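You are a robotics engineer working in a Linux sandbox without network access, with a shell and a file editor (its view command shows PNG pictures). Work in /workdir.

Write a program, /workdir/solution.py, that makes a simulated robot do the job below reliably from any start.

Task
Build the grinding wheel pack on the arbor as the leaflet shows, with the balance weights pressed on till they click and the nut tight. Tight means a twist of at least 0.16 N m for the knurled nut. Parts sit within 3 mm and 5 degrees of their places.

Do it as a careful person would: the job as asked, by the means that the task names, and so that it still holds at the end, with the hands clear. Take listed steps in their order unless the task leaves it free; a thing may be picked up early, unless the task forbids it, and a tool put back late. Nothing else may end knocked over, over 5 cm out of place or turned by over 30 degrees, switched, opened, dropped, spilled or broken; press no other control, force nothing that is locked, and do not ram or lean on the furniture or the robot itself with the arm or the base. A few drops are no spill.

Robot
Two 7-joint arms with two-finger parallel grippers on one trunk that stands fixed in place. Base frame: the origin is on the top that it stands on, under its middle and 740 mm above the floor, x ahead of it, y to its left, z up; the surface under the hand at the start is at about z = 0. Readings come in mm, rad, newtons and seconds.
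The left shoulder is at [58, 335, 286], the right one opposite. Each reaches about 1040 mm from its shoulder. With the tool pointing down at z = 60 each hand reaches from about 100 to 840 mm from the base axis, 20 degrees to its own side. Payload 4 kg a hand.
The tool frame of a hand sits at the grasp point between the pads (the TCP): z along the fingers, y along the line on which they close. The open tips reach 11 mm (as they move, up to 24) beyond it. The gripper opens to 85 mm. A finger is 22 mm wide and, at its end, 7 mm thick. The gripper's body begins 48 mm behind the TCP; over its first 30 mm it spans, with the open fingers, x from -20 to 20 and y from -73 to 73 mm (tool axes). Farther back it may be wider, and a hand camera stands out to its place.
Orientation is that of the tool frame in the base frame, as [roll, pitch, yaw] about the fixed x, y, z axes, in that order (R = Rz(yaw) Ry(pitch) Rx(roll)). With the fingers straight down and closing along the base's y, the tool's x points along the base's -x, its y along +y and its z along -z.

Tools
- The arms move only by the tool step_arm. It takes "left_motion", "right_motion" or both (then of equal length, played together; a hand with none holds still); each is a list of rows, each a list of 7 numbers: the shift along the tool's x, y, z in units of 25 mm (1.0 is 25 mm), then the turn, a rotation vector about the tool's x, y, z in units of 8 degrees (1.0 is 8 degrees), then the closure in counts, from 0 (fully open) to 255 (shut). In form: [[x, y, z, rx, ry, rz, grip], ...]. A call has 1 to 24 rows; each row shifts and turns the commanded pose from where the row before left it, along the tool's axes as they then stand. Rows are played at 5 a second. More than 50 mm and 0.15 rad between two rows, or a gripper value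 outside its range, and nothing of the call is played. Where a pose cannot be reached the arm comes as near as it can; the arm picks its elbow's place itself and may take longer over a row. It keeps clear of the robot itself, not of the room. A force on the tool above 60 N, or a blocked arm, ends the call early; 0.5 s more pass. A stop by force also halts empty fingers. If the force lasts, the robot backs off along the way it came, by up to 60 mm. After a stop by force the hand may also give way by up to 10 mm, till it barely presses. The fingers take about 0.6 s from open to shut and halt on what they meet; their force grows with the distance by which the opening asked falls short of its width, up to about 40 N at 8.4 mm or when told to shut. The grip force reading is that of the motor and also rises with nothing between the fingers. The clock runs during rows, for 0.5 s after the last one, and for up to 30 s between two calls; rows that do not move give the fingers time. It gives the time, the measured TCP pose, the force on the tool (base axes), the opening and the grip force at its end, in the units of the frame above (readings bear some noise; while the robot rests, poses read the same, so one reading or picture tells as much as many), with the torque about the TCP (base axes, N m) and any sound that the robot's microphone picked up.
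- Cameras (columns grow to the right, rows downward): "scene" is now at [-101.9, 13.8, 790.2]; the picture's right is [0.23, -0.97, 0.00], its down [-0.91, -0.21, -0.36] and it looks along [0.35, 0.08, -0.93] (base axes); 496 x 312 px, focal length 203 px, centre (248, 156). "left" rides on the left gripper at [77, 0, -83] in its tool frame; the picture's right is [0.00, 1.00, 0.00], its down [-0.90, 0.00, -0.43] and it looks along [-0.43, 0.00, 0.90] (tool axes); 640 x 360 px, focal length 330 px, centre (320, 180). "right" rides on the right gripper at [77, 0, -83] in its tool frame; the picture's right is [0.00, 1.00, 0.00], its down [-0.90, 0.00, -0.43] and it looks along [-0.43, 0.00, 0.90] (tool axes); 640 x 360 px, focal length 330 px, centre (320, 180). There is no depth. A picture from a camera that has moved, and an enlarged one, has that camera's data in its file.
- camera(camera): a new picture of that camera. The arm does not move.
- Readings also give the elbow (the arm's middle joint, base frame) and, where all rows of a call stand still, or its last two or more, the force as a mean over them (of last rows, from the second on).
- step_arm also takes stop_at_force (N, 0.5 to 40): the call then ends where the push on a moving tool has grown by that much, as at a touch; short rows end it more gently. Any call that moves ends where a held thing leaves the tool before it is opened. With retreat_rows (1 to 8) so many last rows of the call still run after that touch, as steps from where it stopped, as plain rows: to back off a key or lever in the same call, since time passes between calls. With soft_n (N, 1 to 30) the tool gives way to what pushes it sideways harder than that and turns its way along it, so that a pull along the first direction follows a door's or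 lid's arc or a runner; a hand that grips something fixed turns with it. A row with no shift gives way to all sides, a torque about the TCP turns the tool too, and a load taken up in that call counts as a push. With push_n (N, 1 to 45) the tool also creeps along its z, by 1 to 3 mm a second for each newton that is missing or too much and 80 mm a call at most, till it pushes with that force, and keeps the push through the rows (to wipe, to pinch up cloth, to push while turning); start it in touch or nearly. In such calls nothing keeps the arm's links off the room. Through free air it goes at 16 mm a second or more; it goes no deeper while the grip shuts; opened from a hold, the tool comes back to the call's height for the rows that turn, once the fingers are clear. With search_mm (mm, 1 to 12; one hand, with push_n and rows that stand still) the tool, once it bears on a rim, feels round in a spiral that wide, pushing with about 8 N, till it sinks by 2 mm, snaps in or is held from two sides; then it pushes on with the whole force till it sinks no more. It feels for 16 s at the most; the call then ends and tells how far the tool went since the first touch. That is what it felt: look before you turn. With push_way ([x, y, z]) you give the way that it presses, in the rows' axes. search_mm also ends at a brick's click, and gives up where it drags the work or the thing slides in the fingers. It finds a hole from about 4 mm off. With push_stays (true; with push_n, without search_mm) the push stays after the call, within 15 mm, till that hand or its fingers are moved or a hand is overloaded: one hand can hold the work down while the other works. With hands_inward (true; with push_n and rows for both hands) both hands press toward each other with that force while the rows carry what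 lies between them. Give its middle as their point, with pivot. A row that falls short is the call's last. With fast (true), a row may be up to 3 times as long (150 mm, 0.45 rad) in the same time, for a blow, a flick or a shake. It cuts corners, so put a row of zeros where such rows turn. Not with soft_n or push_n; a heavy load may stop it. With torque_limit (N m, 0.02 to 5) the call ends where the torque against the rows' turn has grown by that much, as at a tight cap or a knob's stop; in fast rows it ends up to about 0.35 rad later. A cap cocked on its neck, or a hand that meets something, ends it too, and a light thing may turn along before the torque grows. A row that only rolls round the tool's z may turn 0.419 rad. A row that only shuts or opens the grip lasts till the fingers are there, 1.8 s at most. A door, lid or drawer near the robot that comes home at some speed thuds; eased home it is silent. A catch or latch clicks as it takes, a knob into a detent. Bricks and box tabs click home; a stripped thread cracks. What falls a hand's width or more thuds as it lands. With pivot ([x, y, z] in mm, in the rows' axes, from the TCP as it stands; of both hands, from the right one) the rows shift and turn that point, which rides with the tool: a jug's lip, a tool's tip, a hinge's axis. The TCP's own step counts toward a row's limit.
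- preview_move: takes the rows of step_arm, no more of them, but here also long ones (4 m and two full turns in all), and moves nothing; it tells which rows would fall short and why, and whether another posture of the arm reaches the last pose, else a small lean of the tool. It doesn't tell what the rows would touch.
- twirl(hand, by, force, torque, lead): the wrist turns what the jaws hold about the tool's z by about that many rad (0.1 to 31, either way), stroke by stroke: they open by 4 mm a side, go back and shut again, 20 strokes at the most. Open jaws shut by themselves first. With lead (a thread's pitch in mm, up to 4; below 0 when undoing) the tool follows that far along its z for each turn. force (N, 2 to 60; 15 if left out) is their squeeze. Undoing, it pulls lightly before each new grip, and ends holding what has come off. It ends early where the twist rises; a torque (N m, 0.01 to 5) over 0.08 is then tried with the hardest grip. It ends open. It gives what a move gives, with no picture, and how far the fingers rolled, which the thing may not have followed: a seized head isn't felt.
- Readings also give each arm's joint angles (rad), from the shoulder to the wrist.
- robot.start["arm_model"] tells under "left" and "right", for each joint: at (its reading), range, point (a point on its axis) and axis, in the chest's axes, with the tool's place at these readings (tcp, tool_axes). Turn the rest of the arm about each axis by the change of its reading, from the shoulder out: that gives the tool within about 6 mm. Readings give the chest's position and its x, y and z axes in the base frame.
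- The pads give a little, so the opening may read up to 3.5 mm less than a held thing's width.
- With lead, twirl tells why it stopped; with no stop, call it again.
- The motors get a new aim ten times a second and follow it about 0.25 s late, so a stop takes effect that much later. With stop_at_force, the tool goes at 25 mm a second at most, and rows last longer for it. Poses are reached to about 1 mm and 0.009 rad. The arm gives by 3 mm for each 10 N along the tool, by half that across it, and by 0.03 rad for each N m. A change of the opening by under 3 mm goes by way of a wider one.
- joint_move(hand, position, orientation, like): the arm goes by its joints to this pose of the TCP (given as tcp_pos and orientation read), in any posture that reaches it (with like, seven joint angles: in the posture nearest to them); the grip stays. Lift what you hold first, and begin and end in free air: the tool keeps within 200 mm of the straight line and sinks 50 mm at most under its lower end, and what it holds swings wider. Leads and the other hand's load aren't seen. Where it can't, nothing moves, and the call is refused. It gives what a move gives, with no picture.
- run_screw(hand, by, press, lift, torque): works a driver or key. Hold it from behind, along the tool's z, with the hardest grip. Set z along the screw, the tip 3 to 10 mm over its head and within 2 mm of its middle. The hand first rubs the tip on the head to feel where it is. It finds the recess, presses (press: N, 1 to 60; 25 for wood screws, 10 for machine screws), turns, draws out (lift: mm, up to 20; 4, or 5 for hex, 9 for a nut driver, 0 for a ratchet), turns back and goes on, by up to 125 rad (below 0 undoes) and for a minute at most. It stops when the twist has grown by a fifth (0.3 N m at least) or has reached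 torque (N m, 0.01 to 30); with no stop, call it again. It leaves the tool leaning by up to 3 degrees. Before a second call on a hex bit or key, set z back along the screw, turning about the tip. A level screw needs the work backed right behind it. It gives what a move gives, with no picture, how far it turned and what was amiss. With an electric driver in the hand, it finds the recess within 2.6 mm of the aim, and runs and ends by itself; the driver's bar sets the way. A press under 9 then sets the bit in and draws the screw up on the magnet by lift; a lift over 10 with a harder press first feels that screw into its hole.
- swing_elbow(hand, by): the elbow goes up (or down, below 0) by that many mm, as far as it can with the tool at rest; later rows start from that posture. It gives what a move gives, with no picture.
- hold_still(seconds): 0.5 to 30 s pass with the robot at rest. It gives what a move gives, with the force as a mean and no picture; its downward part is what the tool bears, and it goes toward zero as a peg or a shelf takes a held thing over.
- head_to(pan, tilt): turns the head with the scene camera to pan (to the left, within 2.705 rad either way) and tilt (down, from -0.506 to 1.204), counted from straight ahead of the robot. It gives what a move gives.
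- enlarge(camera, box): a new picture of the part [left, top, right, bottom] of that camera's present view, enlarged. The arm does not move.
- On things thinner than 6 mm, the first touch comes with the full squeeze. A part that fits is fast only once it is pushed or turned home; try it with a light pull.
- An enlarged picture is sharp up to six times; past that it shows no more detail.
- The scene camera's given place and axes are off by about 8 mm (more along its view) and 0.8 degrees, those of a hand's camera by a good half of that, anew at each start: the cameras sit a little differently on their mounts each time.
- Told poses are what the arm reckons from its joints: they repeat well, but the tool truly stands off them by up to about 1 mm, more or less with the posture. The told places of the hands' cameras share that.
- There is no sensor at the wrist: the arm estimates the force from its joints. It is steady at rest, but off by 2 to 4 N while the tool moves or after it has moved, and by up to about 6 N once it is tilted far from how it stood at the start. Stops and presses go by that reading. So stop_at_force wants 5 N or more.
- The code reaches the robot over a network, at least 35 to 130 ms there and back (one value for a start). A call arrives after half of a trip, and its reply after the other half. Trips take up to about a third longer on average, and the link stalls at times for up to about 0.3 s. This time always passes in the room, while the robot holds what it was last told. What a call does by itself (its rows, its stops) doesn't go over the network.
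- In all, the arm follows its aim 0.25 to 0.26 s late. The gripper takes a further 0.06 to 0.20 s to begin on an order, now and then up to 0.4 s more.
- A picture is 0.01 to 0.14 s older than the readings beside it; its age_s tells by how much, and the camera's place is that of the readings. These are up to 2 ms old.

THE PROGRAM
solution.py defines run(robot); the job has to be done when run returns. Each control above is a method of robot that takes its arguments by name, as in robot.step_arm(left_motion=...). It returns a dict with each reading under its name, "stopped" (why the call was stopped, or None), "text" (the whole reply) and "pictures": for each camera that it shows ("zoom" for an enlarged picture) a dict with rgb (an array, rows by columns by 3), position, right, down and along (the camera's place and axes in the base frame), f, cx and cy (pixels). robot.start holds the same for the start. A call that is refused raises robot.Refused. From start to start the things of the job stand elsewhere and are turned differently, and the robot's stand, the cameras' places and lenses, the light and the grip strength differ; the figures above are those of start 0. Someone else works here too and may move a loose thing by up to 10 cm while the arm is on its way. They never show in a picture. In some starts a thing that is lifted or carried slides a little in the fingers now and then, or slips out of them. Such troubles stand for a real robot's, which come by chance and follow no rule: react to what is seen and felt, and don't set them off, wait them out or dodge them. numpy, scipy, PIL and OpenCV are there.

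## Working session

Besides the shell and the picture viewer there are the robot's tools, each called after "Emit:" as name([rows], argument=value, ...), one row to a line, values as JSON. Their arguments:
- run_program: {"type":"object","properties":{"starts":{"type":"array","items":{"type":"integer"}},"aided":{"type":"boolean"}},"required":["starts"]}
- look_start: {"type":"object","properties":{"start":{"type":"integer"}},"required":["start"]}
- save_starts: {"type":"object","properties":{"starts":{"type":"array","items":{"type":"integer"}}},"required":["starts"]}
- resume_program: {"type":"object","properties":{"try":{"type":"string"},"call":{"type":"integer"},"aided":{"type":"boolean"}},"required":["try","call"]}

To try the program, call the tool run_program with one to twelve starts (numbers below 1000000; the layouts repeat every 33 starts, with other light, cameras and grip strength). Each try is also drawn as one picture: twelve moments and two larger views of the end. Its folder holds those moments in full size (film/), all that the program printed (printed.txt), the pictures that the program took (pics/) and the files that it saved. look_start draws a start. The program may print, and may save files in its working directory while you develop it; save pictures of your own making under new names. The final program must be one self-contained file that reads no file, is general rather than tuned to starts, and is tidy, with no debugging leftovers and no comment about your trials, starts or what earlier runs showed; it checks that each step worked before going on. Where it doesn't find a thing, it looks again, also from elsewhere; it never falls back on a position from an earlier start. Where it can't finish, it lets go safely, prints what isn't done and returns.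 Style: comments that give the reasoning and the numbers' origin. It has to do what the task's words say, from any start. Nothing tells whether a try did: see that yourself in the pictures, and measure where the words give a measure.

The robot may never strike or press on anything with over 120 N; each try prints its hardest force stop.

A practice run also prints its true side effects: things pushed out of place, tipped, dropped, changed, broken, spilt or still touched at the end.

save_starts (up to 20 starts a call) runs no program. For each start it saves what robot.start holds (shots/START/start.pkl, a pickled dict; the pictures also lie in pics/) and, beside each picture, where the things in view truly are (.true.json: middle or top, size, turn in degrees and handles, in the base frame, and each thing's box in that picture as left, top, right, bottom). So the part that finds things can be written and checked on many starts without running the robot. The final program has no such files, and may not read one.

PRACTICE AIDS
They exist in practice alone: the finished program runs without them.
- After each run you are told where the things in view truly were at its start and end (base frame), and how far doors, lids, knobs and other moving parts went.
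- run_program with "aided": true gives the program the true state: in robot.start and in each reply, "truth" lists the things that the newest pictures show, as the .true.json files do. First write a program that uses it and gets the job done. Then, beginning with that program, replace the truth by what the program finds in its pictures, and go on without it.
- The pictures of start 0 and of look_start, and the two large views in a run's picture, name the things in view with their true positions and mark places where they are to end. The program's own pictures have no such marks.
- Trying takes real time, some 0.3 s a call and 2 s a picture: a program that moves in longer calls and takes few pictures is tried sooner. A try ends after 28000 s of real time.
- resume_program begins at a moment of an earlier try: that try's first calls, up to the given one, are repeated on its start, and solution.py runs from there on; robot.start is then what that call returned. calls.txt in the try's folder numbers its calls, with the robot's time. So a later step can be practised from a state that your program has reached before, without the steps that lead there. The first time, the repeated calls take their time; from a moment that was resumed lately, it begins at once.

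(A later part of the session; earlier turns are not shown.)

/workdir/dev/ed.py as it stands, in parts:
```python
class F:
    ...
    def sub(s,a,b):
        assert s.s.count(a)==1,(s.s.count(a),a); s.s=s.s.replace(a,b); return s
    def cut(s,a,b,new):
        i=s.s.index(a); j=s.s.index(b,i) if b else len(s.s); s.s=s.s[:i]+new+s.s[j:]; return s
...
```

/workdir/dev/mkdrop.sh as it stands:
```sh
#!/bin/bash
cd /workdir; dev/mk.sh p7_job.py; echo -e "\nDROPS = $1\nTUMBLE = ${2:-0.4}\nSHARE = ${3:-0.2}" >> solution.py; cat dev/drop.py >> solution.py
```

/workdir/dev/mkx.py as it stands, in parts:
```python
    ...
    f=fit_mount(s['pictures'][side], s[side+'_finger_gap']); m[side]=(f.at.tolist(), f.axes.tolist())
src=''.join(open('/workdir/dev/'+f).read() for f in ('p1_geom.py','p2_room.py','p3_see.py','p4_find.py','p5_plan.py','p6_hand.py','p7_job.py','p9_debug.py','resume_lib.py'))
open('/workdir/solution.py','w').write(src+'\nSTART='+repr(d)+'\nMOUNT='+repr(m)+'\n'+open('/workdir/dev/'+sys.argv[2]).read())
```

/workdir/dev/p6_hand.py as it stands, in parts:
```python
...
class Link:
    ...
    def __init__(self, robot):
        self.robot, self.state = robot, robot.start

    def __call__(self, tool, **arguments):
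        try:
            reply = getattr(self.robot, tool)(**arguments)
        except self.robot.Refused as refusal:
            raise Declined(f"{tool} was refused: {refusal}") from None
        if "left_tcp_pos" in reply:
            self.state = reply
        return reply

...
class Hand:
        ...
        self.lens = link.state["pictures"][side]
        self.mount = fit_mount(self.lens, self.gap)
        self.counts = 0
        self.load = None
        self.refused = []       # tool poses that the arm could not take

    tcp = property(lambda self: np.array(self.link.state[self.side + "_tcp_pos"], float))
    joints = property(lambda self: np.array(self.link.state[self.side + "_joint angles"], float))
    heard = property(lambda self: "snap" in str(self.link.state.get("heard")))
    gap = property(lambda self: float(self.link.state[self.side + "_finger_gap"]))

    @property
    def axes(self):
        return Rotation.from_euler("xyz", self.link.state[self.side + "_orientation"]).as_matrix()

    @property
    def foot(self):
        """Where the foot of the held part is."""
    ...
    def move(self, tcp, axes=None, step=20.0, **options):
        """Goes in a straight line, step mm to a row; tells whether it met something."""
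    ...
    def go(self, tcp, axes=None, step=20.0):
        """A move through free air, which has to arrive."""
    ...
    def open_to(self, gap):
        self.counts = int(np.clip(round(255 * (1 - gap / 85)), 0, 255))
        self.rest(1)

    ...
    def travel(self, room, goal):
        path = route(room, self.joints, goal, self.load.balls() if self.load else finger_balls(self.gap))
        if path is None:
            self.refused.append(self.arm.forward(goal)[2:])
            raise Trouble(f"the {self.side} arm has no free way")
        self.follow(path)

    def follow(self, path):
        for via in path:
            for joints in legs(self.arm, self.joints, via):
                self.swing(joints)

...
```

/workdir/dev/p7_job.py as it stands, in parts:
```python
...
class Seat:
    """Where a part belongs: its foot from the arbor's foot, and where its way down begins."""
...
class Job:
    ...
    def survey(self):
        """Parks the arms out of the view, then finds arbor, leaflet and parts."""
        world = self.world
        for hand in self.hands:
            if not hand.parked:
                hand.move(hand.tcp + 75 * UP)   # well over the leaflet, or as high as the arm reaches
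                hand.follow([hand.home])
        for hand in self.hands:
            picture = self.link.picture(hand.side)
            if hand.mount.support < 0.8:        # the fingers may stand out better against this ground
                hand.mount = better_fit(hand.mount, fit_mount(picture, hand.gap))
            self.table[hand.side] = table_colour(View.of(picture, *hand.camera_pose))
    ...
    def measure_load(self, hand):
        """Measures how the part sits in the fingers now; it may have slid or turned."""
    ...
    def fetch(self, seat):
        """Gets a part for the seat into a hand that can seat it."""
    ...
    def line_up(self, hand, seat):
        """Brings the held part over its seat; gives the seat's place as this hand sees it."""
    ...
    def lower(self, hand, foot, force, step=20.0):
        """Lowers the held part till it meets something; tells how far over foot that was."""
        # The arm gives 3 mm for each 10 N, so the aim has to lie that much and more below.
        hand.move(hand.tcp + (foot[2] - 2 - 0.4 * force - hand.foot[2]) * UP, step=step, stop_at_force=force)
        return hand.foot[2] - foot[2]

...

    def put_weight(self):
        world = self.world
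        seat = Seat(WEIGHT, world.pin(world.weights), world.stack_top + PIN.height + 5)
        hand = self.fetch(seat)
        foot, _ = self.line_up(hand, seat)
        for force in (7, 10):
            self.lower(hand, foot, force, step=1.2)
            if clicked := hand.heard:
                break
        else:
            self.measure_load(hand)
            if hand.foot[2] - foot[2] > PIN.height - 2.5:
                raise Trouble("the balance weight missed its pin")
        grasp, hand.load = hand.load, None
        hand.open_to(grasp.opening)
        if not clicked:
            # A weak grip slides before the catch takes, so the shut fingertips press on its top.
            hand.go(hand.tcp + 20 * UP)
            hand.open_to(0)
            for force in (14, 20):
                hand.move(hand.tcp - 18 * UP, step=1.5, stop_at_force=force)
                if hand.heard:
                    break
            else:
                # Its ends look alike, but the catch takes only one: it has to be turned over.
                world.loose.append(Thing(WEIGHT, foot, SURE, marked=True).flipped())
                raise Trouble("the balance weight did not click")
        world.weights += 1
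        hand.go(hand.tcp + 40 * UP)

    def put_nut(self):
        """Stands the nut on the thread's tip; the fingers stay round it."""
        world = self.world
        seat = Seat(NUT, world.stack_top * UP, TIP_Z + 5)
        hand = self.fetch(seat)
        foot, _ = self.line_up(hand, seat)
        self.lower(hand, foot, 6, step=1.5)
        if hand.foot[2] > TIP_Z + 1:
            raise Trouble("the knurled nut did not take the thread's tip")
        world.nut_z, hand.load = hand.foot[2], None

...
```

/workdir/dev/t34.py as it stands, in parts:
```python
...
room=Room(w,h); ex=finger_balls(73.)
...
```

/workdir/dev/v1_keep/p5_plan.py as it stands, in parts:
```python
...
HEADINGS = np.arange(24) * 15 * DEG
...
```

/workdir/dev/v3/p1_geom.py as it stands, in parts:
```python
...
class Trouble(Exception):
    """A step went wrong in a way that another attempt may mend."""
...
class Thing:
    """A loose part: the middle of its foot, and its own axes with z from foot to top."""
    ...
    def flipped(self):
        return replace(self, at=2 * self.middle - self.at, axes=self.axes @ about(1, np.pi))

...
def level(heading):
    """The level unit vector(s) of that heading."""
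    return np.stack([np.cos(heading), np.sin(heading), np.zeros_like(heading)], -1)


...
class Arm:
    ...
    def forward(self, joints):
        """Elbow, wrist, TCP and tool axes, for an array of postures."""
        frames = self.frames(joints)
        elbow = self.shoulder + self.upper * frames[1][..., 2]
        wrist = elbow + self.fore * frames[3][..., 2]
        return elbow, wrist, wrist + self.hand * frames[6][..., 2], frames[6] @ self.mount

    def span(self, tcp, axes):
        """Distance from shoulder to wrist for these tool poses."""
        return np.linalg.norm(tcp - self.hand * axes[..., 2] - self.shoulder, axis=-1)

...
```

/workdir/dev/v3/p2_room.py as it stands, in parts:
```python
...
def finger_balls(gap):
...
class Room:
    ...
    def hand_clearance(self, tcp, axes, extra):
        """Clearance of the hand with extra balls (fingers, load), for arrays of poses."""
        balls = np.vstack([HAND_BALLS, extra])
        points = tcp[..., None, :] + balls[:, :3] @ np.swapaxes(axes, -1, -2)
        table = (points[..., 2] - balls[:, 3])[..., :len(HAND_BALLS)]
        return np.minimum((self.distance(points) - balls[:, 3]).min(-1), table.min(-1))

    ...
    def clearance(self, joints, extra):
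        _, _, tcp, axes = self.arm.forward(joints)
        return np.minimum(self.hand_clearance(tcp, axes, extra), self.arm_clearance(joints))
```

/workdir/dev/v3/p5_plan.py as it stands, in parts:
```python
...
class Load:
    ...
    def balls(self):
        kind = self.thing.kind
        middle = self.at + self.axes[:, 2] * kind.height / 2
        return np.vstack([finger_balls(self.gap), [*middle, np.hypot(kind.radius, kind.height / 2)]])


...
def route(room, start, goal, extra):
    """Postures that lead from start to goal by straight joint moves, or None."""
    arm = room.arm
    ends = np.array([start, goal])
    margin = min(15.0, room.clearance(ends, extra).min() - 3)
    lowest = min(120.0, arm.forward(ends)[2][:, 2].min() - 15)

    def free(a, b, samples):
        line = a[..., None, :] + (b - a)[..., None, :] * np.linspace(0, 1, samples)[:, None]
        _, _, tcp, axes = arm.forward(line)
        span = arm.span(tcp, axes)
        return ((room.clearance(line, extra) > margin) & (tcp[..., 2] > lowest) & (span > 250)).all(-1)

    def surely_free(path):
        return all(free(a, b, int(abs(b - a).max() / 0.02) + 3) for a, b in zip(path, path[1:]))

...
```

```bash
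cd /workdir/dev && cat > /tmp/e.py <<'E'
from ed import F
with F('p5_plan.py') as f:
    f.cut('''    arm = room.arm
    ends = np.array([start, goal])''','''    def surely_free''','''    # The way need not keep more room than its ends have.
    arm, ends = room.arm, np.array([start, goal])
    margin = min(15.0, room.clearance(ends, extra).min() - 3)
    lowest = min(120.0, arm.forward(ends)[2][:, 2].min() - 15)
    folded = min(250.0, arm.span(*arm.forward(ends)[2:]).min() - 1)

    def free(a, b, samples):
        line = a[..., None, :] + (b - a)[..., None, :] * np.linspace(0, 1, samples)[:, None]
        _, _, tcp, axes = arm.forward(line)
        return ((room.clearance(line, extra) > margin) & (tcp[..., 2] > lowest) & (arm.span(tcp, axes) > folded)).all(-1)

''')
with F('p6_hand.py') as f:
    f.sub('''        self.robot, self.state = robot, robot.start
''','''        self.robot, self.state = robot, robot.start
        self.clicks = 0         # counted over all calls, as a catch may take a moment after the push
''')
    f.sub('''        if "left_tcp_pos" in reply:
''','''        self.clicks += "snap" in str(reply.get("heard"))
        if "left_tcp_pos" in reply:
''')
    f.sub('''    heard = property(lambda self: "snap" in str(self.link.state.get("heard")))
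''','')
    f.cut('''        path = route(room, self.joints, goal, self.load''','''        self.follow(path)''','''        balls = self.load.balls() if self.load else finger_balls(self.gap)
        path = route(room, self.joints, goal, balls)
        if path is None:
            # Either end may be at fault: the next attempt shuns this goal and starts with more room.
            self.refused.append(self.arm.forward(goal)[2:])
            places = self.tcp + 30 * np.vstack([UP, UP + level(HEADINGS)])
            self.move(places[room.hand_clearance(places, self.axes, balls).argmax()])
            raise Trouble(f"the {self.side} arm has no free way")
''')
with F('p7_job.py') as f:
    f.cut('''    def put_weight(self):''','''    def put_nut(self):''','''    def press_on(self, hand, foot):
        """Presses the held weight onto its pin till it clicks; the catch resists with 6 to 8 N."""
        clicks, opening = self.link.clicks, hand.load.opening
        for force in (7, 10):
            if self.link.clicks == clicks:
                self.lower(hand, foot, force, step=1.2)
        if self.link.clicks == clicks:
            with suppress(Trouble):
                self.measure_load(hand)
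            if hand.foot[2] - foot[2] > PIN.height - 2.5:
                raise Trouble("the balance weight missed its pin")
        hand.load = None
        hand.open_to(opening)
        if self.link.clicks == clicks:
            # A weak grip slides before the catch takes, so the shut fingertips press on its top.
            hand.go(hand.tcp + 20 * UP)
            hand.open_to(0)
            for force in (14, 20):
                if self.link.clicks == clicks:
                    hand.move(hand.tcp - 18 * UP, step=1.5, stop_at_force=force)
        hand.go(hand.tcp + 40 * UP)

    def put_weight(self):
        world, clicks = self.world, self.link.clicks
        seat = Seat(WEIGHT, world.pin(world.weights), world.stack_top + PIN.height + 5)
        hand = self.fetch(seat)
        foot, _ = self.line_up(hand, seat)
        try:
            self.press_on(hand, foot)
        finally:    # one that has clicked counts, come what may: to pull at it would lift the flange
            world.weights += self.link.clicks > clicks
        if self.link.clicks == clicks:
            # Its ends look alike, but the catch takes only one: it has to be turned over.
            world.loose.append(Thing(WEIGHT, foot, SURE, marked=True).flipped())
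            raise Trouble("the balance weight did not click")

''')
    f.sub('''        world, clicks = self.world, self.link.clicks
        seat = Seat(WEIGHT''','''        world = self.world
        seat = Seat(WEIGHT''')
    f.sub('''        foot, _ = self.line_up(hand, seat)
        try:
''','''        foot, _ = self.line_up(hand, seat)
        clicks = self.link.clicks
        try:
''')
E
PYTHONPATH=. python3 /tmp/e.py && cd .. && python3 dev/t34.py | tail -4 | cut -c1-250; ls -la --time-style=full-iso runs/032*/film.png | cut -c30-; sed -n '/Next: put on the spacer/,/Next: put on the pink/p' runs/032_start40/log.txt | grep -v "#" | cut -c1-190 | head -50
```

```text
[array([ 0.82,  0.41, -0.06,  2.29,  0.8 , -0.07,  0.3 ]), array([-0.  ,  0.05,  0.  ,  0.95,  0.  ,  1.85,  0.  ])]
1.5747460932994224 [ 1.24 -0.02 -0.    2.11 -0.05  0.62  0.1 ] 75.1365180819333 [array([ 1.24, -0.02, -0.  ,  2.11, -0.05,  0.62,  0.1 ])]
1.9321285613422408 [ 0.24  0.34  0.    2.16  2.22 -1.17 -0.67] 148.13576004476351 [array([ 0.24,  0.34,  0.  ,  2.16,  2.22, -1.17, -0.67])]
other [ 0.04  0.05  0.05  0.95 -0.    1.85  0.  ] [434.7, -330.0, 579.7] [ 434.65 -330.    579.53]
073 1970-01-01 00:00:00.000000000 +0000 runs/032_start40/film.png
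459 1970-01-01 00:00:00.000000000 +0000 runs/032_start47/film.png
208 1970-01-01 00:00:00.000000000 +0000 runs/032_start54/film.png
Next: put on the spacer ring.
   plan left spacer ring mid [767.11 122.96   4.5 ] floor 0.0 lean 0 head 0 spin 0 tilt 35 cost 5.3 phi 30 rest None gap 36.0 14.0 
   pose043 sup 0.84 n 98 spacer ring mid [766.78 122.29   4.5 ] floor 0.0 lean 0 head 0 spin -0 from [767.11 122.96   4.5 ] reach 13
   pose044 sup 0.97 n 95 spacer ring mid [766.71 122.25   4.5 ] floor 0.0 lean 0 head 0 spin -0 from [766.78 122.29   4.5 ] reach 4
   plan left spacer ring mid [766.71 122.25   4.5 ] floor 0.0 lean 0 head 0 spin -0 tilt 35 cost 0.3 phi 30 rest None gap 36.0 14.0 ready
   fit045 sup 0.96 at [766.61 122.43   4.27] moved [-0.09  0.18 -0.23] turned [ 0.02 -0.02  0.  ]
   fit046 sup 0.98 at [766.65 121.86  69.78] moved [ 0.38 -0.35 -0.32] turned [ 0.14 -0.68  0.  ]
! dropped spacer ring at [694.  78. 130.] share 0.20
Trouble: the spacer ring slipped out of the fingers.
   scan left [579.28 -20.02   0.  ] [('pink whee', 247, 149, 12), ('balance w', 766, -220, 12), ('cream whe', 434, 104, 10), ('knurled n', 409, -35, 10), ('balance w', 477, -51, 5), ('balanc
   plan left spacer ring mid [694.99  76.02   4.5 ] floor 0.0 lean 0 head 0 spin 0 tilt 35 cost 5.6 phi 315 rest None gap 36.0 14.0 
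   pose047 sup 0.84 n 99 spacer ring mid [693.88  76.66   4.5 ] floor 0.0 lean 0 head 0 spin 0 from [694.99  76.02   4.5 ] reach 13
   pose048 sup 0.98 n 97 spacer ring mid [693.89  76.69   4.5 ] floor 0.0 lean 0 head 0 spin 0 from [693.88  76.66   4.5 ] reach 4
   plan left spacer ring mid [693.89  76.69   4.5 ] floor 0.0 lean 0 head 0 spin 0 tilt 35 cost 0.3 phi 315 rest None gap 36.0 14.0 ready
   fit049 sup 0.97 at [693.4   76.55   4.23] moved [-0.49 -0.14 -0.27] turned [-0.01 -0.02  0.  ]
   fit050 sup 0.93 at [692.77  76.84  69.84] moved [ 0.17  0.1  -0.47] turned [ 0.05 -0.44  0.  ]
! dropped spacer ring at [688.  87.  92.] share 0.00
Trouble: the spacer ring slipped out of the fingers.
   scan left [579.28 -20.02   0.  ] [('pink whee', 247, 149, 12), ('balance w', 766, -220, 12), ('cream whe', 434, 104, 10), ('knurled n', 409, -35, 10), ('balance w', 477, -51, 5), ('balanc
   plan left spacer ring mid [ 595.09 -136.43    4.5 ] floor 0.0 lean 0 head 0 spin 0 tilt 35 cost 6.2 phi 15 rest None gap 36.0 14.0 
   pose051 sup 0.81 n 97 spacer ring mid [ 594.61 -136.13    4.5 ] floor 0.0 lean 0 head 0 spin 0 from [ 595.09 -136.43    4.5 ] reach 14
   pose052 sup 0.96 n 94 spacer ring mid [ 594.52 -136.12    4.5 ] floor 0.0 lean 0 head 0 spin 0 from [ 594.61 -136.13    4.5 ] reach 4
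   plan left spacer ring mid [ 594.52 -136.12    4.5 ] floor 0.0 lean 0 head 0 spin 0 tilt 35 cost 0.5 phi 15 rest None gap 36.0 14.0 ready
   fit053 sup 0.95 at [ 594.7  -135.97    4.24] moved [ 0.18  0.15 -0.26] turned [ 0.01 -0.02  0.  ]
   fit054 sup 0.96 at [ 594.21 -135.18   69.41] moved [ 0.06 -0.1  -0.38] turned [-0.05 -0.53 -0.  ]
! dropped spacer ring at [ 572. -114.  114.] share 0.27
Trouble: the spacer ring slipped out of the fingers.
   scan left [579.28 -20.02   0.  ] [('pink whee', 247, 149, 12), ('balance w', 766, -220, 12), ('cream whe', 434, 104, 10), ('knurled n', 409, -35, 10), ('balance w', 477, -51, 5), ('balanc
   plan left spacer ring mid [677.97  64.97   4.5 ] floor 0.0 lean 0 head 0 spin 0 tilt 35 cost 6.2 phi 300 rest None gap 36.0 14.0 
   pose055 sup 0.86 n 98 spacer ring mid [678.17  65.68   4.5 ] floor 0.0 lean 0 head 0 spin 0 from [677.97  64.97   4.5 ] reach 13
   pose056 sup 0.99 n 98 spacer ring mid [678.21  65.71   4.5 ] floor 0.0 lean 0 head 0 spin -0 from [678.17  65.68   4.5 ] reach 4
   plan left spacer ring mid [678.21  65.71   4.5 ] floor 0.0 lean 0 head 0 spin -0 tilt 35 cost 0.9 phi 300 rest None gap 36.0 14.0 ready
   fit057 sup 0.96 at [677.92  65.44   4.49] moved [-0.29 -0.27 -0.01] turned [-0.01 -0.01  0.  ]
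   fit058 sup 0.98 at [678.28  65.63  70.45] moved [ 0.47  0.63 -0.24] turned [ 0.12 -0.72  0.  ]
   fit059 sup 0.99 at [548.58  10.94 146.11] moved [ 0.   -0.01 -0.16] turned [ 0.07 -0.18  0.  ]
   fit060 sup 0.91 at [579.82 -19.24  -0.04] moved [ 0.54  0.78 -0.04] turned [-0.01 -0.19 -0.05]
   fit061 sup 0.97 at [578.61 -19.11 138.84] moved [-0.03  0.04 -0.21] turned [ 0.03  0.08 -0.  ]
   fit062 sup 0.97 at [579.94 -19.25 137.06] moved [-0.02  0.02 -0.21] turned [ 0.02  0.06 -0.  ]
   fit063 sup 0.98 at [579.82 -19.62  63.83] moved [ 0.4  -0.4  -0.17] turned [-0.14 -0.29 -0.  ]
Next: put on the pink wheel.
Next: put on the spacer ring.
   plan left spacer ring mid [ 566.99 -115.98    4.5 ] floor 0.0 lean 0 head 0 spin 0 tilt 35 cost 6.4 phi 30 rest None gap 36.0 14.0 
   pose096 sup 0.81 n 98 spacer ring mid [ 565.45 -116.42    4.5 ] floor 0.0 lean 0 head 0 spin -0 from [ 566.99 -115.98    4.5 ] reach 13
   pose097 sup 0.94 n 95 spacer ring mid [ 565.39 -116.46    4.5 ] floor 0.0 lean 0 head 0 spin -0 from [ 565.45 -116.42    4.5 ] reach 4
   plan left spacer ring mid [ 565.39 -116.46    4.5 ] floor 0.0 lean 0 head 0 spin -0 tilt 35 cost 1.0 phi 30 rest None gap 36.0 14.0 ready
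   fit098 sup 0.95 at [ 565.31 -116.71    4.05] moved [-0.08 -0.25 -0.45] turned [ 0.02 -0.02  0.  ]
   fit099 sup 0.95 at [ 565.42 -115.89   69.59] moved [ 0.03  0.33 -0.41] turned [ 0.14 -0.77  0.  ]
   fit100 sup 0.96 at [540.62   2.15 145.38] moved [-0.47  0.26 -0.55] turned [ 0.15  3.09 -0.  ]
   fit101 sup 0.91 at [579.28 -19.78   0.04] moved [-0.47  0.09  0.04] turned [-0.03 -0.13 -0.08]
   fit102 sup 0.98 at [579.73 -20.   139.71] moved [-0.05  0.04 -0.61] turned [ 0.15  0.12 -0.  ]
```

```bash
cd /workdir && cat dev/mk.sh && cat dev/mkdrop.sh && dev/mk.sh p7_job.py && wc -l solution.py dev/p*.py && python3 -m pyflakes solution.py | head
```

```text
#!/bin/bash
# mk.sh last-part [nodebug]
cd /workdir/dev
cat p1_geom.py p2_room.py p3_see.py p4_find.py p5_plan.py p6_hand.py $1 > ../solution.py
[ -z "$2" ] && cat p9_debug.py >> ../solution.py
python3 -m pyflakes ../solution.py 2>/dev/null; python3 -c "import ast;ast.parse(open('/workdir/solution.py').read())"
#!/bin/bash
cd /workdir; dev/mk.sh p7_job.py; echo -e "\nDROPS = $1\nTUMBLE = ${2:-0.4}\nSHARE = ${3:-0.2}" >> solution.py; cat dev/drop.py >> solution.py
  1962 solution.py
   316 dev/p1_geom.py
    97 dev/p2_room.py
   223 dev/p3_see.py
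   256 dev/p4_find.py
   195 dev/p5_plan.py
   183 dev/p6_hand.py
   618 dev/p7_job.py
    74 dev/p9_debug.py
  3924 total
python3.13: No module named pyflakes
```

```bash
cd /workdir && cat dev/p1_geom.py dev/p2_room.py
```

```text
"""Builds the grinding wheel pack on the arbor as its leaflet shows.

Both arms are parked and the head camera maps the table.  Each part is then fetched by
the arm and grasp that a clearance model likes best, measured in the fingers, lined up
with its place in the same picture, lowered by touch and checked.

Lengths are in mm, angles in rad, forces in N; places are in the base frame unless
a name says "tool".
"""
from collections import Counter
from contextlib import suppress
from dataclasses import dataclass, field, replace
from functools import partial
from itertools import chain, islice, product

import cv2
import numpy as np
from scipy import ndimage
from scipy.spatial import cKDTree
from scipy.spatial.transform import Rotation

UP = np.array([0.0, 0.0, 1.0])
DEG = np.pi / 180
HEADINGS = np.arange(24) * 15 * DEG
THIRDS = np.arange(3) * 120 * DEG
STILL = 1e-6    # the give of a freedom that a fit is not to use
SIDES = ("left", "right")


class Trouble(Exception):
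    """A step went wrong in a way that another attempt may mend."""


class GiveUp(Exception):
    """The job can't be taken any further."""


# ---------------------------------------------------------------------------------------
# The things of the job.  Sizes are measured in enlarged hand camera pictures.
# ---------------------------------------------------------------------------------------

@dataclass(frozen=True)
class Kind:
    """A turned shape; z counts from its foot."""
    name: str
    radius: float
    height: float
    edges: tuple        # (radius, z) of the circles that show as edges
    solids: tuple       # (inner radius, outer radius, z from, z to), to tell what hides what
    grip_z: float = 1.5     # the fingertips end this far above the foot
    support: float = 0.35   # the least share of its edges that a fit has to find
    two_way: bool = True    # both ends look alike
    pins: bool = False

    def __repr__(self):
        return self.name


def ring(name, radius, height, bore=8.25, mouth=9.05, label=(), **more):
    """A ring whose bore widens to the mouth and whose rims are chamfered by 0.45 mm."""
    face = [(radius - 0.45, 0.0), (radius, 0.55), (mouth, 0.0), (bore, 0.8)] + [(r, 0.0) for r in label]
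    return Kind(name, radius, height, tuple(face + [(r, height - z) for r, z in face]),
                ((bore, radius, 0.0, height),), **more)


BACK = ring("back flange", 22.0, 9.0)
SPACER = ring("spacer ring", 18.0, 9.0)
GREEN = ring("green wheel", 29.15, 13.0, mouth=9.35, label=[20.15])
PINK = replace(GREEN, name="pink wheel")
CREAM = replace(GREEN, name="cream wheel", support=0.25)    # bright light washes out its label and chamfers
BLUE = ring("balance flange", 29.05, 10.0, two_way=False, pins=True)
WEIGHT = ring("balance weight", 6.0, 14.0, bore=2.7, mouth=3.45, grip_z=3.0)
NUT = Kind("knurled nut", 16.0, 30.0,
           ((15.5, 30.0), (15.85, 29.25), (7.15, 30.0), (6.3, 29.0), (15.85, 16.3), (15.4, 15.6),
            (12.45, 15.6), (12.45, 0.5), (11.95, 0.0), (7.15, 0.0), (6.3, 1.0)),
           ((6.3, 12.45, 0.0, 15.6), (6.3, 15.85, 15.6, 30.0)), grip_z=17.0, two_way=False)

# Steps 2 to 8 of the leaflet, from the bottom up; step 9 is the weights, step 10 the nut.
STACK = (BACK, GREEN, SPACER, PINK, SPACER, CREAM, BLUE)

PLATE = (90.0, 110.0, 12.0)             # x points to its lettered long side
COLLAR_Z, TIP_Z = 42.0, 132.0
ARBOR = Kind("arbor", 26.0, TIP_Z,
             ((5.0, TIP_Z), (8.0, 115.7), (13.7, COLLAR_Z), (14.0, 32.0), (26.0, 25.0), (26.0, 12.0)),
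             ((0.0, 26.0, 12.0, 26.0), (0.0, 14.0, 28.0, COLLAR_Z),
              (0.0, 8.0, COLLAR_Z, 115.7), (0.0, 5.6, 115.7, TIP_Z - 1.0)))
SCREW = Kind("plate screw", 4.3, 2.0, ((4.3, 1.0),), ((0.0, 4.3, 0.0, 1.5),))
SCREWS = np.array([(x, y, PLATE[2]) for x in (-34, 34) for y in (-44, 44)])
PIN = Kind("pin", 2.5, 8.0, ((1.7, 8.0), (2.5, 7.2)), ((0.0, 2.5, 0.0, 8.0),))
PIN_CIRCLE = 23.0                       # the three pins stand 120 degrees apart on this radius
LEAFLET = (420.0, 193.0, 265.0)         # width, depth and height of the tent-shaped card
SURE, UNSURE = 2.0, 12.0                # how far a place may be off after a close look, and from the head


@dataclass(eq=False)
class Thing:
    """A loose part: the middle of its foot, and its own axes with z from foot to top."""
    kind: Kind
    at: np.ndarray
    doubt: float = UNSURE               # how far its place may be off
    spin: float = 0.0                   # the balance flange only: heading of a pin in its own axes
    axes: np.ndarray = field(default_factory=partial(np.eye, 3))
    marked: bool = False                # its ends look alike, but which is which is known and matters

    either_way = property(lambda self: self.kind.two_way and not self.marked)
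    hull = property(lambda self: self.at + rims(self.pieces()) @ self.axes.T)
    middle = property(lambda self: self.at + self.axes[:, 2] * self.kind.height / 2)
    reach = property(lambda self: np.linalg.norm((self.hull - self.middle)[:, :2], axis=1).max())
    floor = property(lambda self: self.hull[:, 2].min())
    top = property(lambda self: self.hull[:, 2].max())
    lean = property(lambda self: np.arccos(self.axes[2, 2].clip(-1, 1)))

    def laid(self, spot, lean=0.0, heading=0.0):
        """The part with its middle over the spot and its lowest point at the spot's height."""
        thing = replace(self, at=np.zeros(3), axes=about(2, heading) @ about(1, lean))
        thing.at = spot - (*thing.middle[:2], thing.floor)
        return thing

    def flipped(self):
        return replace(self, at=2 * self.middle - self.at, axes=self.axes @ about(1, np.pi))

    def apart(self, other):
        return np.linalg.norm((self.middle - other.middle)[:2])

    def overlaps(self, other, margin):
        return self.apart(other) < self.kind.radius + other.kind.radius + margin

    def pieces(self):
        """Its shape as (kind, offset from the foot) pieces."""
        pins = PIN_CIRCLE * level(self.spin + THIRDS) + BLUE.height * UP if self.kind.pins else ()
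        return [(self.kind, np.zeros(3))] + [(PIN, pin) for pin in pins]

    def spin_in(self, axes):
        """The heading of its pin in other axes."""
        return heading_of(self.axes @ level(self.spin) @ axes)


@dataclass
class World:
    arbor: np.ndarray = None            # foot of the arbor's axis
    doubt: float = 30.0                 # how far that may be off
    front: float = 0.0                  # heading of the plate's lettered long side
    leaflet: tuple = None               # x, y and the heading from its face to its back
    loose: list = field(default_factory=list)
    built: list = field(default_factory=list)   # discs on the arbor, from the bottom up
    pin_angle: float = None             # heading of pin 0, once the balance flange is on
    weights: int = 0                    # how many pins bear their weight
    nut_z: float = None                 # height of the nut's foot, once it is on the thread
    tight: bool = False

    @property
    def stack_top(self):
        return COLLAR_Z + sum(kind.height for kind in self.built)

    def leaflet_distance(self, points):
        """The card's face leans back by 30 degrees; all behind it counts as card."""
        x, y, heading = self.leaflet
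        width, depth, height = LEAFLET
        behind, beside, z = np.moveaxis((points - (x, y, 0)) @ about(2, heading), -1, 0)
        face = z * np.sin(30 * DEG) - (behind + depth / 2) * np.cos(30 * DEG)
        return np.hypot((abs(beside) - width / 2).clip(0), np.maximum(face, z - height).clip(0))

    def hulls(self):
        """Point sets that enclose all that is known to stand on the table."""
        width, depth, height = LEAFLET
        tent = [(x * depth / 2, y * width / 2, height * (x == 0)) for x in (-1, 0, 1) for y in (-1, 1)]
        plate = np.array(list(product((-0.5, 0.5), (-0.5, 0.5), (0, 1)))) * PLATE
        return [(*self.leaflet[:2], 0) + tent @ about(2, self.leaflet[2]).T,
                self.arbor + plate @ about(2, self.front).T, self.arbor + rims(self.pack()[:1] + self.pack()[5:]),
                *(thing.hull for thing in self.loose)]

    def missing(self, kind):
        """How many parts of a kind are neither on the arbor nor known to lie about."""
        wanted = STACK[len(self.built):] + (WEIGHT,) * (3 - self.weights) + (NUT,) * (self.nut_z is None)
        return wanted.count(kind) - sum(thing.kind is kind for thing in self.loose)

    def pin(self, number):
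        """The foot of a pin, from the arbor's foot."""
        return PIN_CIRCLE * level(self.pin_angle + THIRDS[number]) + self.stack_top * UP

    def pack(self):
        """The arbor and what is on it, as (kind, offset from the arbor's foot) pieces."""
        feet = COLLAR_Z + np.cumsum([0] + [kind.height for kind in self.built])
        pieces = [(ARBOR, np.zeros(3))] + [(SCREW, about(2, self.front) @ screw) for screw in SCREWS]
        pieces += [(kind, z * UP) for kind, z in zip(self.built, feet)]
        if BLUE in self.built:
            pieces += [(WEIGHT if n < self.weights else PIN, self.pin(n)) for n in range(3)]
        return pieces if self.nut_z is None else pieces + [(NUT, self.nut_z * UP)]


# ---------------------------------------------------------------------------------------
# Geometry
# ---------------------------------------------------------------------------------------

def unit(v):
    return v / np.linalg.norm(v, axis=-1, keepdims=True)


def wrap(angle, period=2 * np.pi):
    return (angle + period / 2) % period - period / 2


def level(heading):
    """The level unit vector(s) of that heading."""
    return np.stack([np.cos(heading), np.sin(heading), np.zeros_like(heading)], -1)


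def heading_of(vector):
    return np.arctan2(vector[1], vector[0])


def rims(pieces):
    """Points on the rims of (kind, offset) pieces."""
    circle = level(HEADINGS)
    return np.vstack([offset + outer * circle + z * UP
                      for kind, offset in pieces for _, outer, *ends in kind.solids for z in ends])


def turn(vector):
    return Rotation.from_rotvec(vector).as_matrix()


def about(axis, angle):
    """Turn matrices about the y (1) or z (2) axis, for an array of angles."""
    i, j = (axis + 1) % 3, (axis + 2) % 3
    m = np.zeros(np.shape(angle) + (3, 3))
    m[..., axis, axis] = 1
    m[..., i, i] = m[..., j, j] = np.cos(angle)
    m[..., j, i] = np.sin(angle)
    m[..., i, j] = -np.sin(angle)
    return m


def tool_axes(heading, tilt):
    """Fingers down but leaning by tilt toward heading, closing level, the camera on top."""
    return about(2, heading) @ about(1, -np.asarray(tilt)) @ np.diag([1.0, -1.0, -1.0])


def tip_reach(gap):
    """How far the fingertips stand beyond the TCP.

    The pads ride on 57 mm links, which gives the data sheet's 11 mm open and 24 mm shut.
    """
    return np.sqrt(57.15 ** 2 - (gap / 2 - 5.8) ** 2) - 33.5


def split_zyz(m):
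    """Both sets of z-y-z angles of the turn matrices m, stacked on a new first axis."""
    first = np.arctan2(m[..., 1, 2], m[..., 0, 2])
    second = np.arccos(np.clip(m[..., 2, 2], -1, 1))
    third = np.arctan2(m[..., 2, 1], -m[..., 2, 0])
    return wrap(np.stack([np.stack([first, second, third], -1),
                          np.stack([first + np.pi, -second, third + np.pi], -1)]))


class Arm:
    """The arm as shoulder, elbow and wrist; leaving out its side offsets costs some 7 mm."""

    def __init__(self, model, chest):
        # Undo the present joint angles: the arm then points straight up.
        rot, shift, axes, points = np.eye(3), np.array(chest, float), [], []
        for axis, point, angle in zip(model["axis"], model["point"], model["at"]):
            axes.append(rot @ axis)
            points.append(rot @ point + shift)
            back = turn(-angle * unit(np.array(axis)))
            shift = shift + rot @ (point - back @ point)
            rot = rot @ back
        self.sign = np.sign([axis[2 - i % 2] for i, axis in enumerate(axes)])
        self.shoulder = np.array([*points[0][:2], points[1][2]])
        self.upper = points[3][2] - points[1][2]
        self.fore = points[5][2] - points[3][2]
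        self.hand = (rot @ model["tcp"] + shift)[2] - points[5][2]
        self.mount = np.round(rot @ np.array(model["tool_axes"]).T)
        self.low, self.high = np.array(model["range"]).T

    def frames(self, joints):
        """The frame behind each joint, for an array of postures."""
        angles, rot, frames = np.asarray(joints) * self.sign, np.eye(3), []
        for i in range(7):
            rot = rot @ about(2 - i % 2, angles[..., i])
            frames.append(rot)
        return frames

    def forward(self, joints):
        """Elbow, wrist, TCP and tool axes, for an array of postures."""
        frames = self.frames(joints)
        elbow = self.shoulder + self.upper * frames[1][..., 2]
        wrist = elbow + self.fore * frames[3][..., 2]
        return elbow, wrist, wrist + self.hand * frames[6][..., 2], frames[6] @ self.mount

    def span(self, tcp, axes):
        """Distance from shoulder to wrist for these tool poses."""
        return np.linalg.norm(tcp - self.hand * axes[..., 2] - self.shoulder, axis=-1)

    def inverse(self, tcp, axes, swivel):
        """The four postures (first axis) for tool poses with the elbow swivelled from up."""
        reach = tcp - self.hand * axes[..., 2] - self.shoulder
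        span = np.linalg.norm(reach, axis=-1, keepdims=True)
        way = reach / span
        span = np.clip(span, abs(self.upper - self.fore) + 1, self.upper + self.fore - 0.1)
        top = unit(UP - way * way[..., 2:])
        out = (np.cos(swivel)[..., None] * top + np.sin(swivel)[..., None] * np.cross(way, top))
        along = (span ** 2 + self.upper ** 2 - self.fore ** 2) / (2 * span)
        elbow = way * along + out * np.sqrt(self.upper ** 2 - along ** 2)
        upper, fore = unit(elbow), unit(way * span - elbow)
        hinge = unit(np.cross(upper, fore))
        bend = np.arccos(np.clip((upper * fore).sum(-1), -1, 1))
        frame = np.stack([np.cross(hinge, upper), hinge, upper], -1)
        first = split_zyz(frame)
        last = split_zyz(np.swapaxes(frame @ about(1, bend), -1, -2) @ axes @ self.mount.T)
        return np.stack([np.concatenate([a, bend[..., None], b], -1)
                         for a in first for b in last]) * self.sign

    def slack(self, joints):
        """The least room that a roll or pitch joint has left; span() covers the elbow."""
        return np.delete(np.minimum(joints - self.low, self.high - joints), 3, -1).min(-1)


# ---------------------------------------------------------------------------------------
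# Clearance: the robot keeps clear of itself but not of the room, so the room is modelled
# ---------------------------------------------------------------------------------------

# Gripper and wrist as balls (x, y, z, radius; tool frame), sized from the data sheet and
# from what one hand's camera shows of the other hand.
HAND_BALLS = np.array(
    [(x, y, -61, 13) for x in (-8, 8) for y in (-20, 0, 20)]                    # palm
    + [(0, y, -82, 21) for y in (-54, -35, 35, 54)]                             # knuckles
    + [(0, 0, -105, 42), (-42, 0, -104, 30), (55, 0, -115, 24), (82, 0, -103, 29)]  # body, camera
    + [(52, y, -146, 38) for y in (-22, 22)]
    + [(0, 0, z, 54) for z in (-150, -195, -240, -280)], float)
LINK_RADIUS = 70.0      # the links are 45 to 50 mm; the rest covers the elbow's own wandering


def finger_balls(gap):
    tip, half = tip_reach(gap), gap / 2
    one = ([(x, half + 3.6, tip - z, 4.5) for x in (-7, 0, 7) for z in (4, 11)]
           + [(x, half + 8, tip - z, 9) for x in (-4, 4) for z in (20, 32)]
           + [(0, half + 16, tip - 48, 16), (0, half / 2 + 36, -55, 18)]
           + [(x, half / 2 + 9, -48, 9) for x in (-11, 11)])
    return np.array(one + [(x, -y, z, r) for x, y, z, r in one], float)


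def rod_distance(points, a, b):
    along = b - a
    share = ((points - a) * along).sum(-1, keepdims=True) / (along * along).sum(-1, keepdims=True)
    return np.linalg.norm(points - a - np.clip(share, 0, 1) * along, axis=-1)


class Room:
    """All that one arm must not touch.

    Things that end below floor are left out, as is the thing to be grasped: fingertips
    are meant to come within a millimetre or two of those.
    """

    def __init__(self, world, hand, floor=0.0, but=None, idle_joints=None):
        self.world, self.arm = world, hand.arm
        # Upright cylinders (x, y, radius, top): trunk, arm bases, arbor, pack and loose parts.
        posts = [(0, 0, 85, 135)] + [(*h.arm.shoulder[:2], 62, 340) for h in (hand, hand.other)]
        for kind, offset in world.pack():
            x, y, z = world.arbor + offset
            posts += [(x, y, outer + world.doubt, z + top) for _, outer, _, top in kind.solids]
        posts += [(*t.middle[:2], t.reach + t.doubt, t.top) for t in world.loose if t is not but]
        self.floor = floor + 3      # a measured floor may be that far off
        self.posts = np.array([p for p in posts if p[3] > self.floor], float)
        # The bench stands against a wall, a good 150 mm behind the leaflet and clear of the arms.
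        self.to_wall = -level(world.front)
        self.wall = max(self.to_wall[:2] @ world.leaflet[:2] + 150,
                        *(self.to_wall @ h.arm.shoulder + 115 for h in (hand, hand.other)))
        elbow, wrist, tcp, _ = hand.other.arm.forward(hand.other.home if idle_joints is None else idle_joints)
        self.rods = [(np.array([0, 0, 140.0]), np.array([-100, 0, 790.0]), 55),    # the neck
                     (hand.other.arm.shoulder, elbow, 55), (elbow, wrist, 55), (wrist, tcp, 100)]

    def distance(self, points):
        """Distance from points (..., 3) to the nearest obstacle but the table."""
        # The leaflet's place is unsure; but a brush against its foot can't tip it.
        nearest = np.minimum(self.world.leaflet_distance(points) - (points[..., 2] / 5).clip(0, UNSURE),
                             self.wall - points @ self.to_wall)
        for a, b, radius in self.rods:
            nearest = np.minimum(nearest, rod_distance(points, a, b) - radius)
        low = points[..., 2] < 450
        spots, posts = points[low], np.full(low.sum(), np.inf)
        for x, y, radius, top in self.posts:
            out, over = np.hypot(spots[:, 0] - x, spots[:, 1] - y) - radius, spots[:, 2] - top
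            posts = np.minimum(posts, np.hypot(np.maximum(out, 0), np.maximum(over, 0)))
        if self.floor < PLATE[2]:
            spots = abs((spots - self.world.arbor) @ about(2, self.world.front))
            outside = np.maximum(spots - (PLATE[0] / 2, PLATE[1] / 2, PLATE[2]), 0)
            posts = np.minimum(posts, np.linalg.norm(outside, axis=-1))
        nearest[low] = np.minimum(nearest[low], posts)
        return nearest

    def hand_clearance(self, tcp, axes, extra):
        """Clearance of the hand with extra balls (fingers, load), for arrays of poses."""
        balls = np.vstack([HAND_BALLS, extra])
        points = tcp[..., None, :] + balls[:, :3] @ np.swapaxes(axes, -1, -2)
        table = (points[..., 2] - balls[:, 3])[..., :len(HAND_BALLS)]
        return np.minimum((self.distance(points) - balls[:, 3]).min(-1), table.min(-1))

    def arm_clearance(self, joints):
        """Clearance of upper arm and forearm, and of the hand from its own upper arm."""
        elbow, wrist, tcp, axes = self.arm.forward(joints)
        shoulder = self.arm.shoulder
        points = np.stack([shoulder + (elbow - shoulder) * s for s in (0.5, 0.75, 1.0)]
                          + [elbow + (wrist - elbow) * s for s in (0.25, 0.5, 0.75, 1.0)], -2)
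        links = np.minimum(self.distance(points), points[..., 2] - 60).min(-1) - LINK_RADIUS
        hand = tcp[..., None, :] + HAND_BALLS[:, :3] @ np.swapaxes(axes, -1, -2)
        own = rod_distance(hand, shoulder, elbow[..., None, :]) - HAND_BALLS[:, 3] - 60
        return np.minimum(links, own.min(-1))

    def clearance(self, joints, extra):
        _, _, tcp, axes = self.arm.forward(joints)
        return np.minimum(self.hand_clearance(tcp, axes, extra), self.arm_clearance(joints))
```

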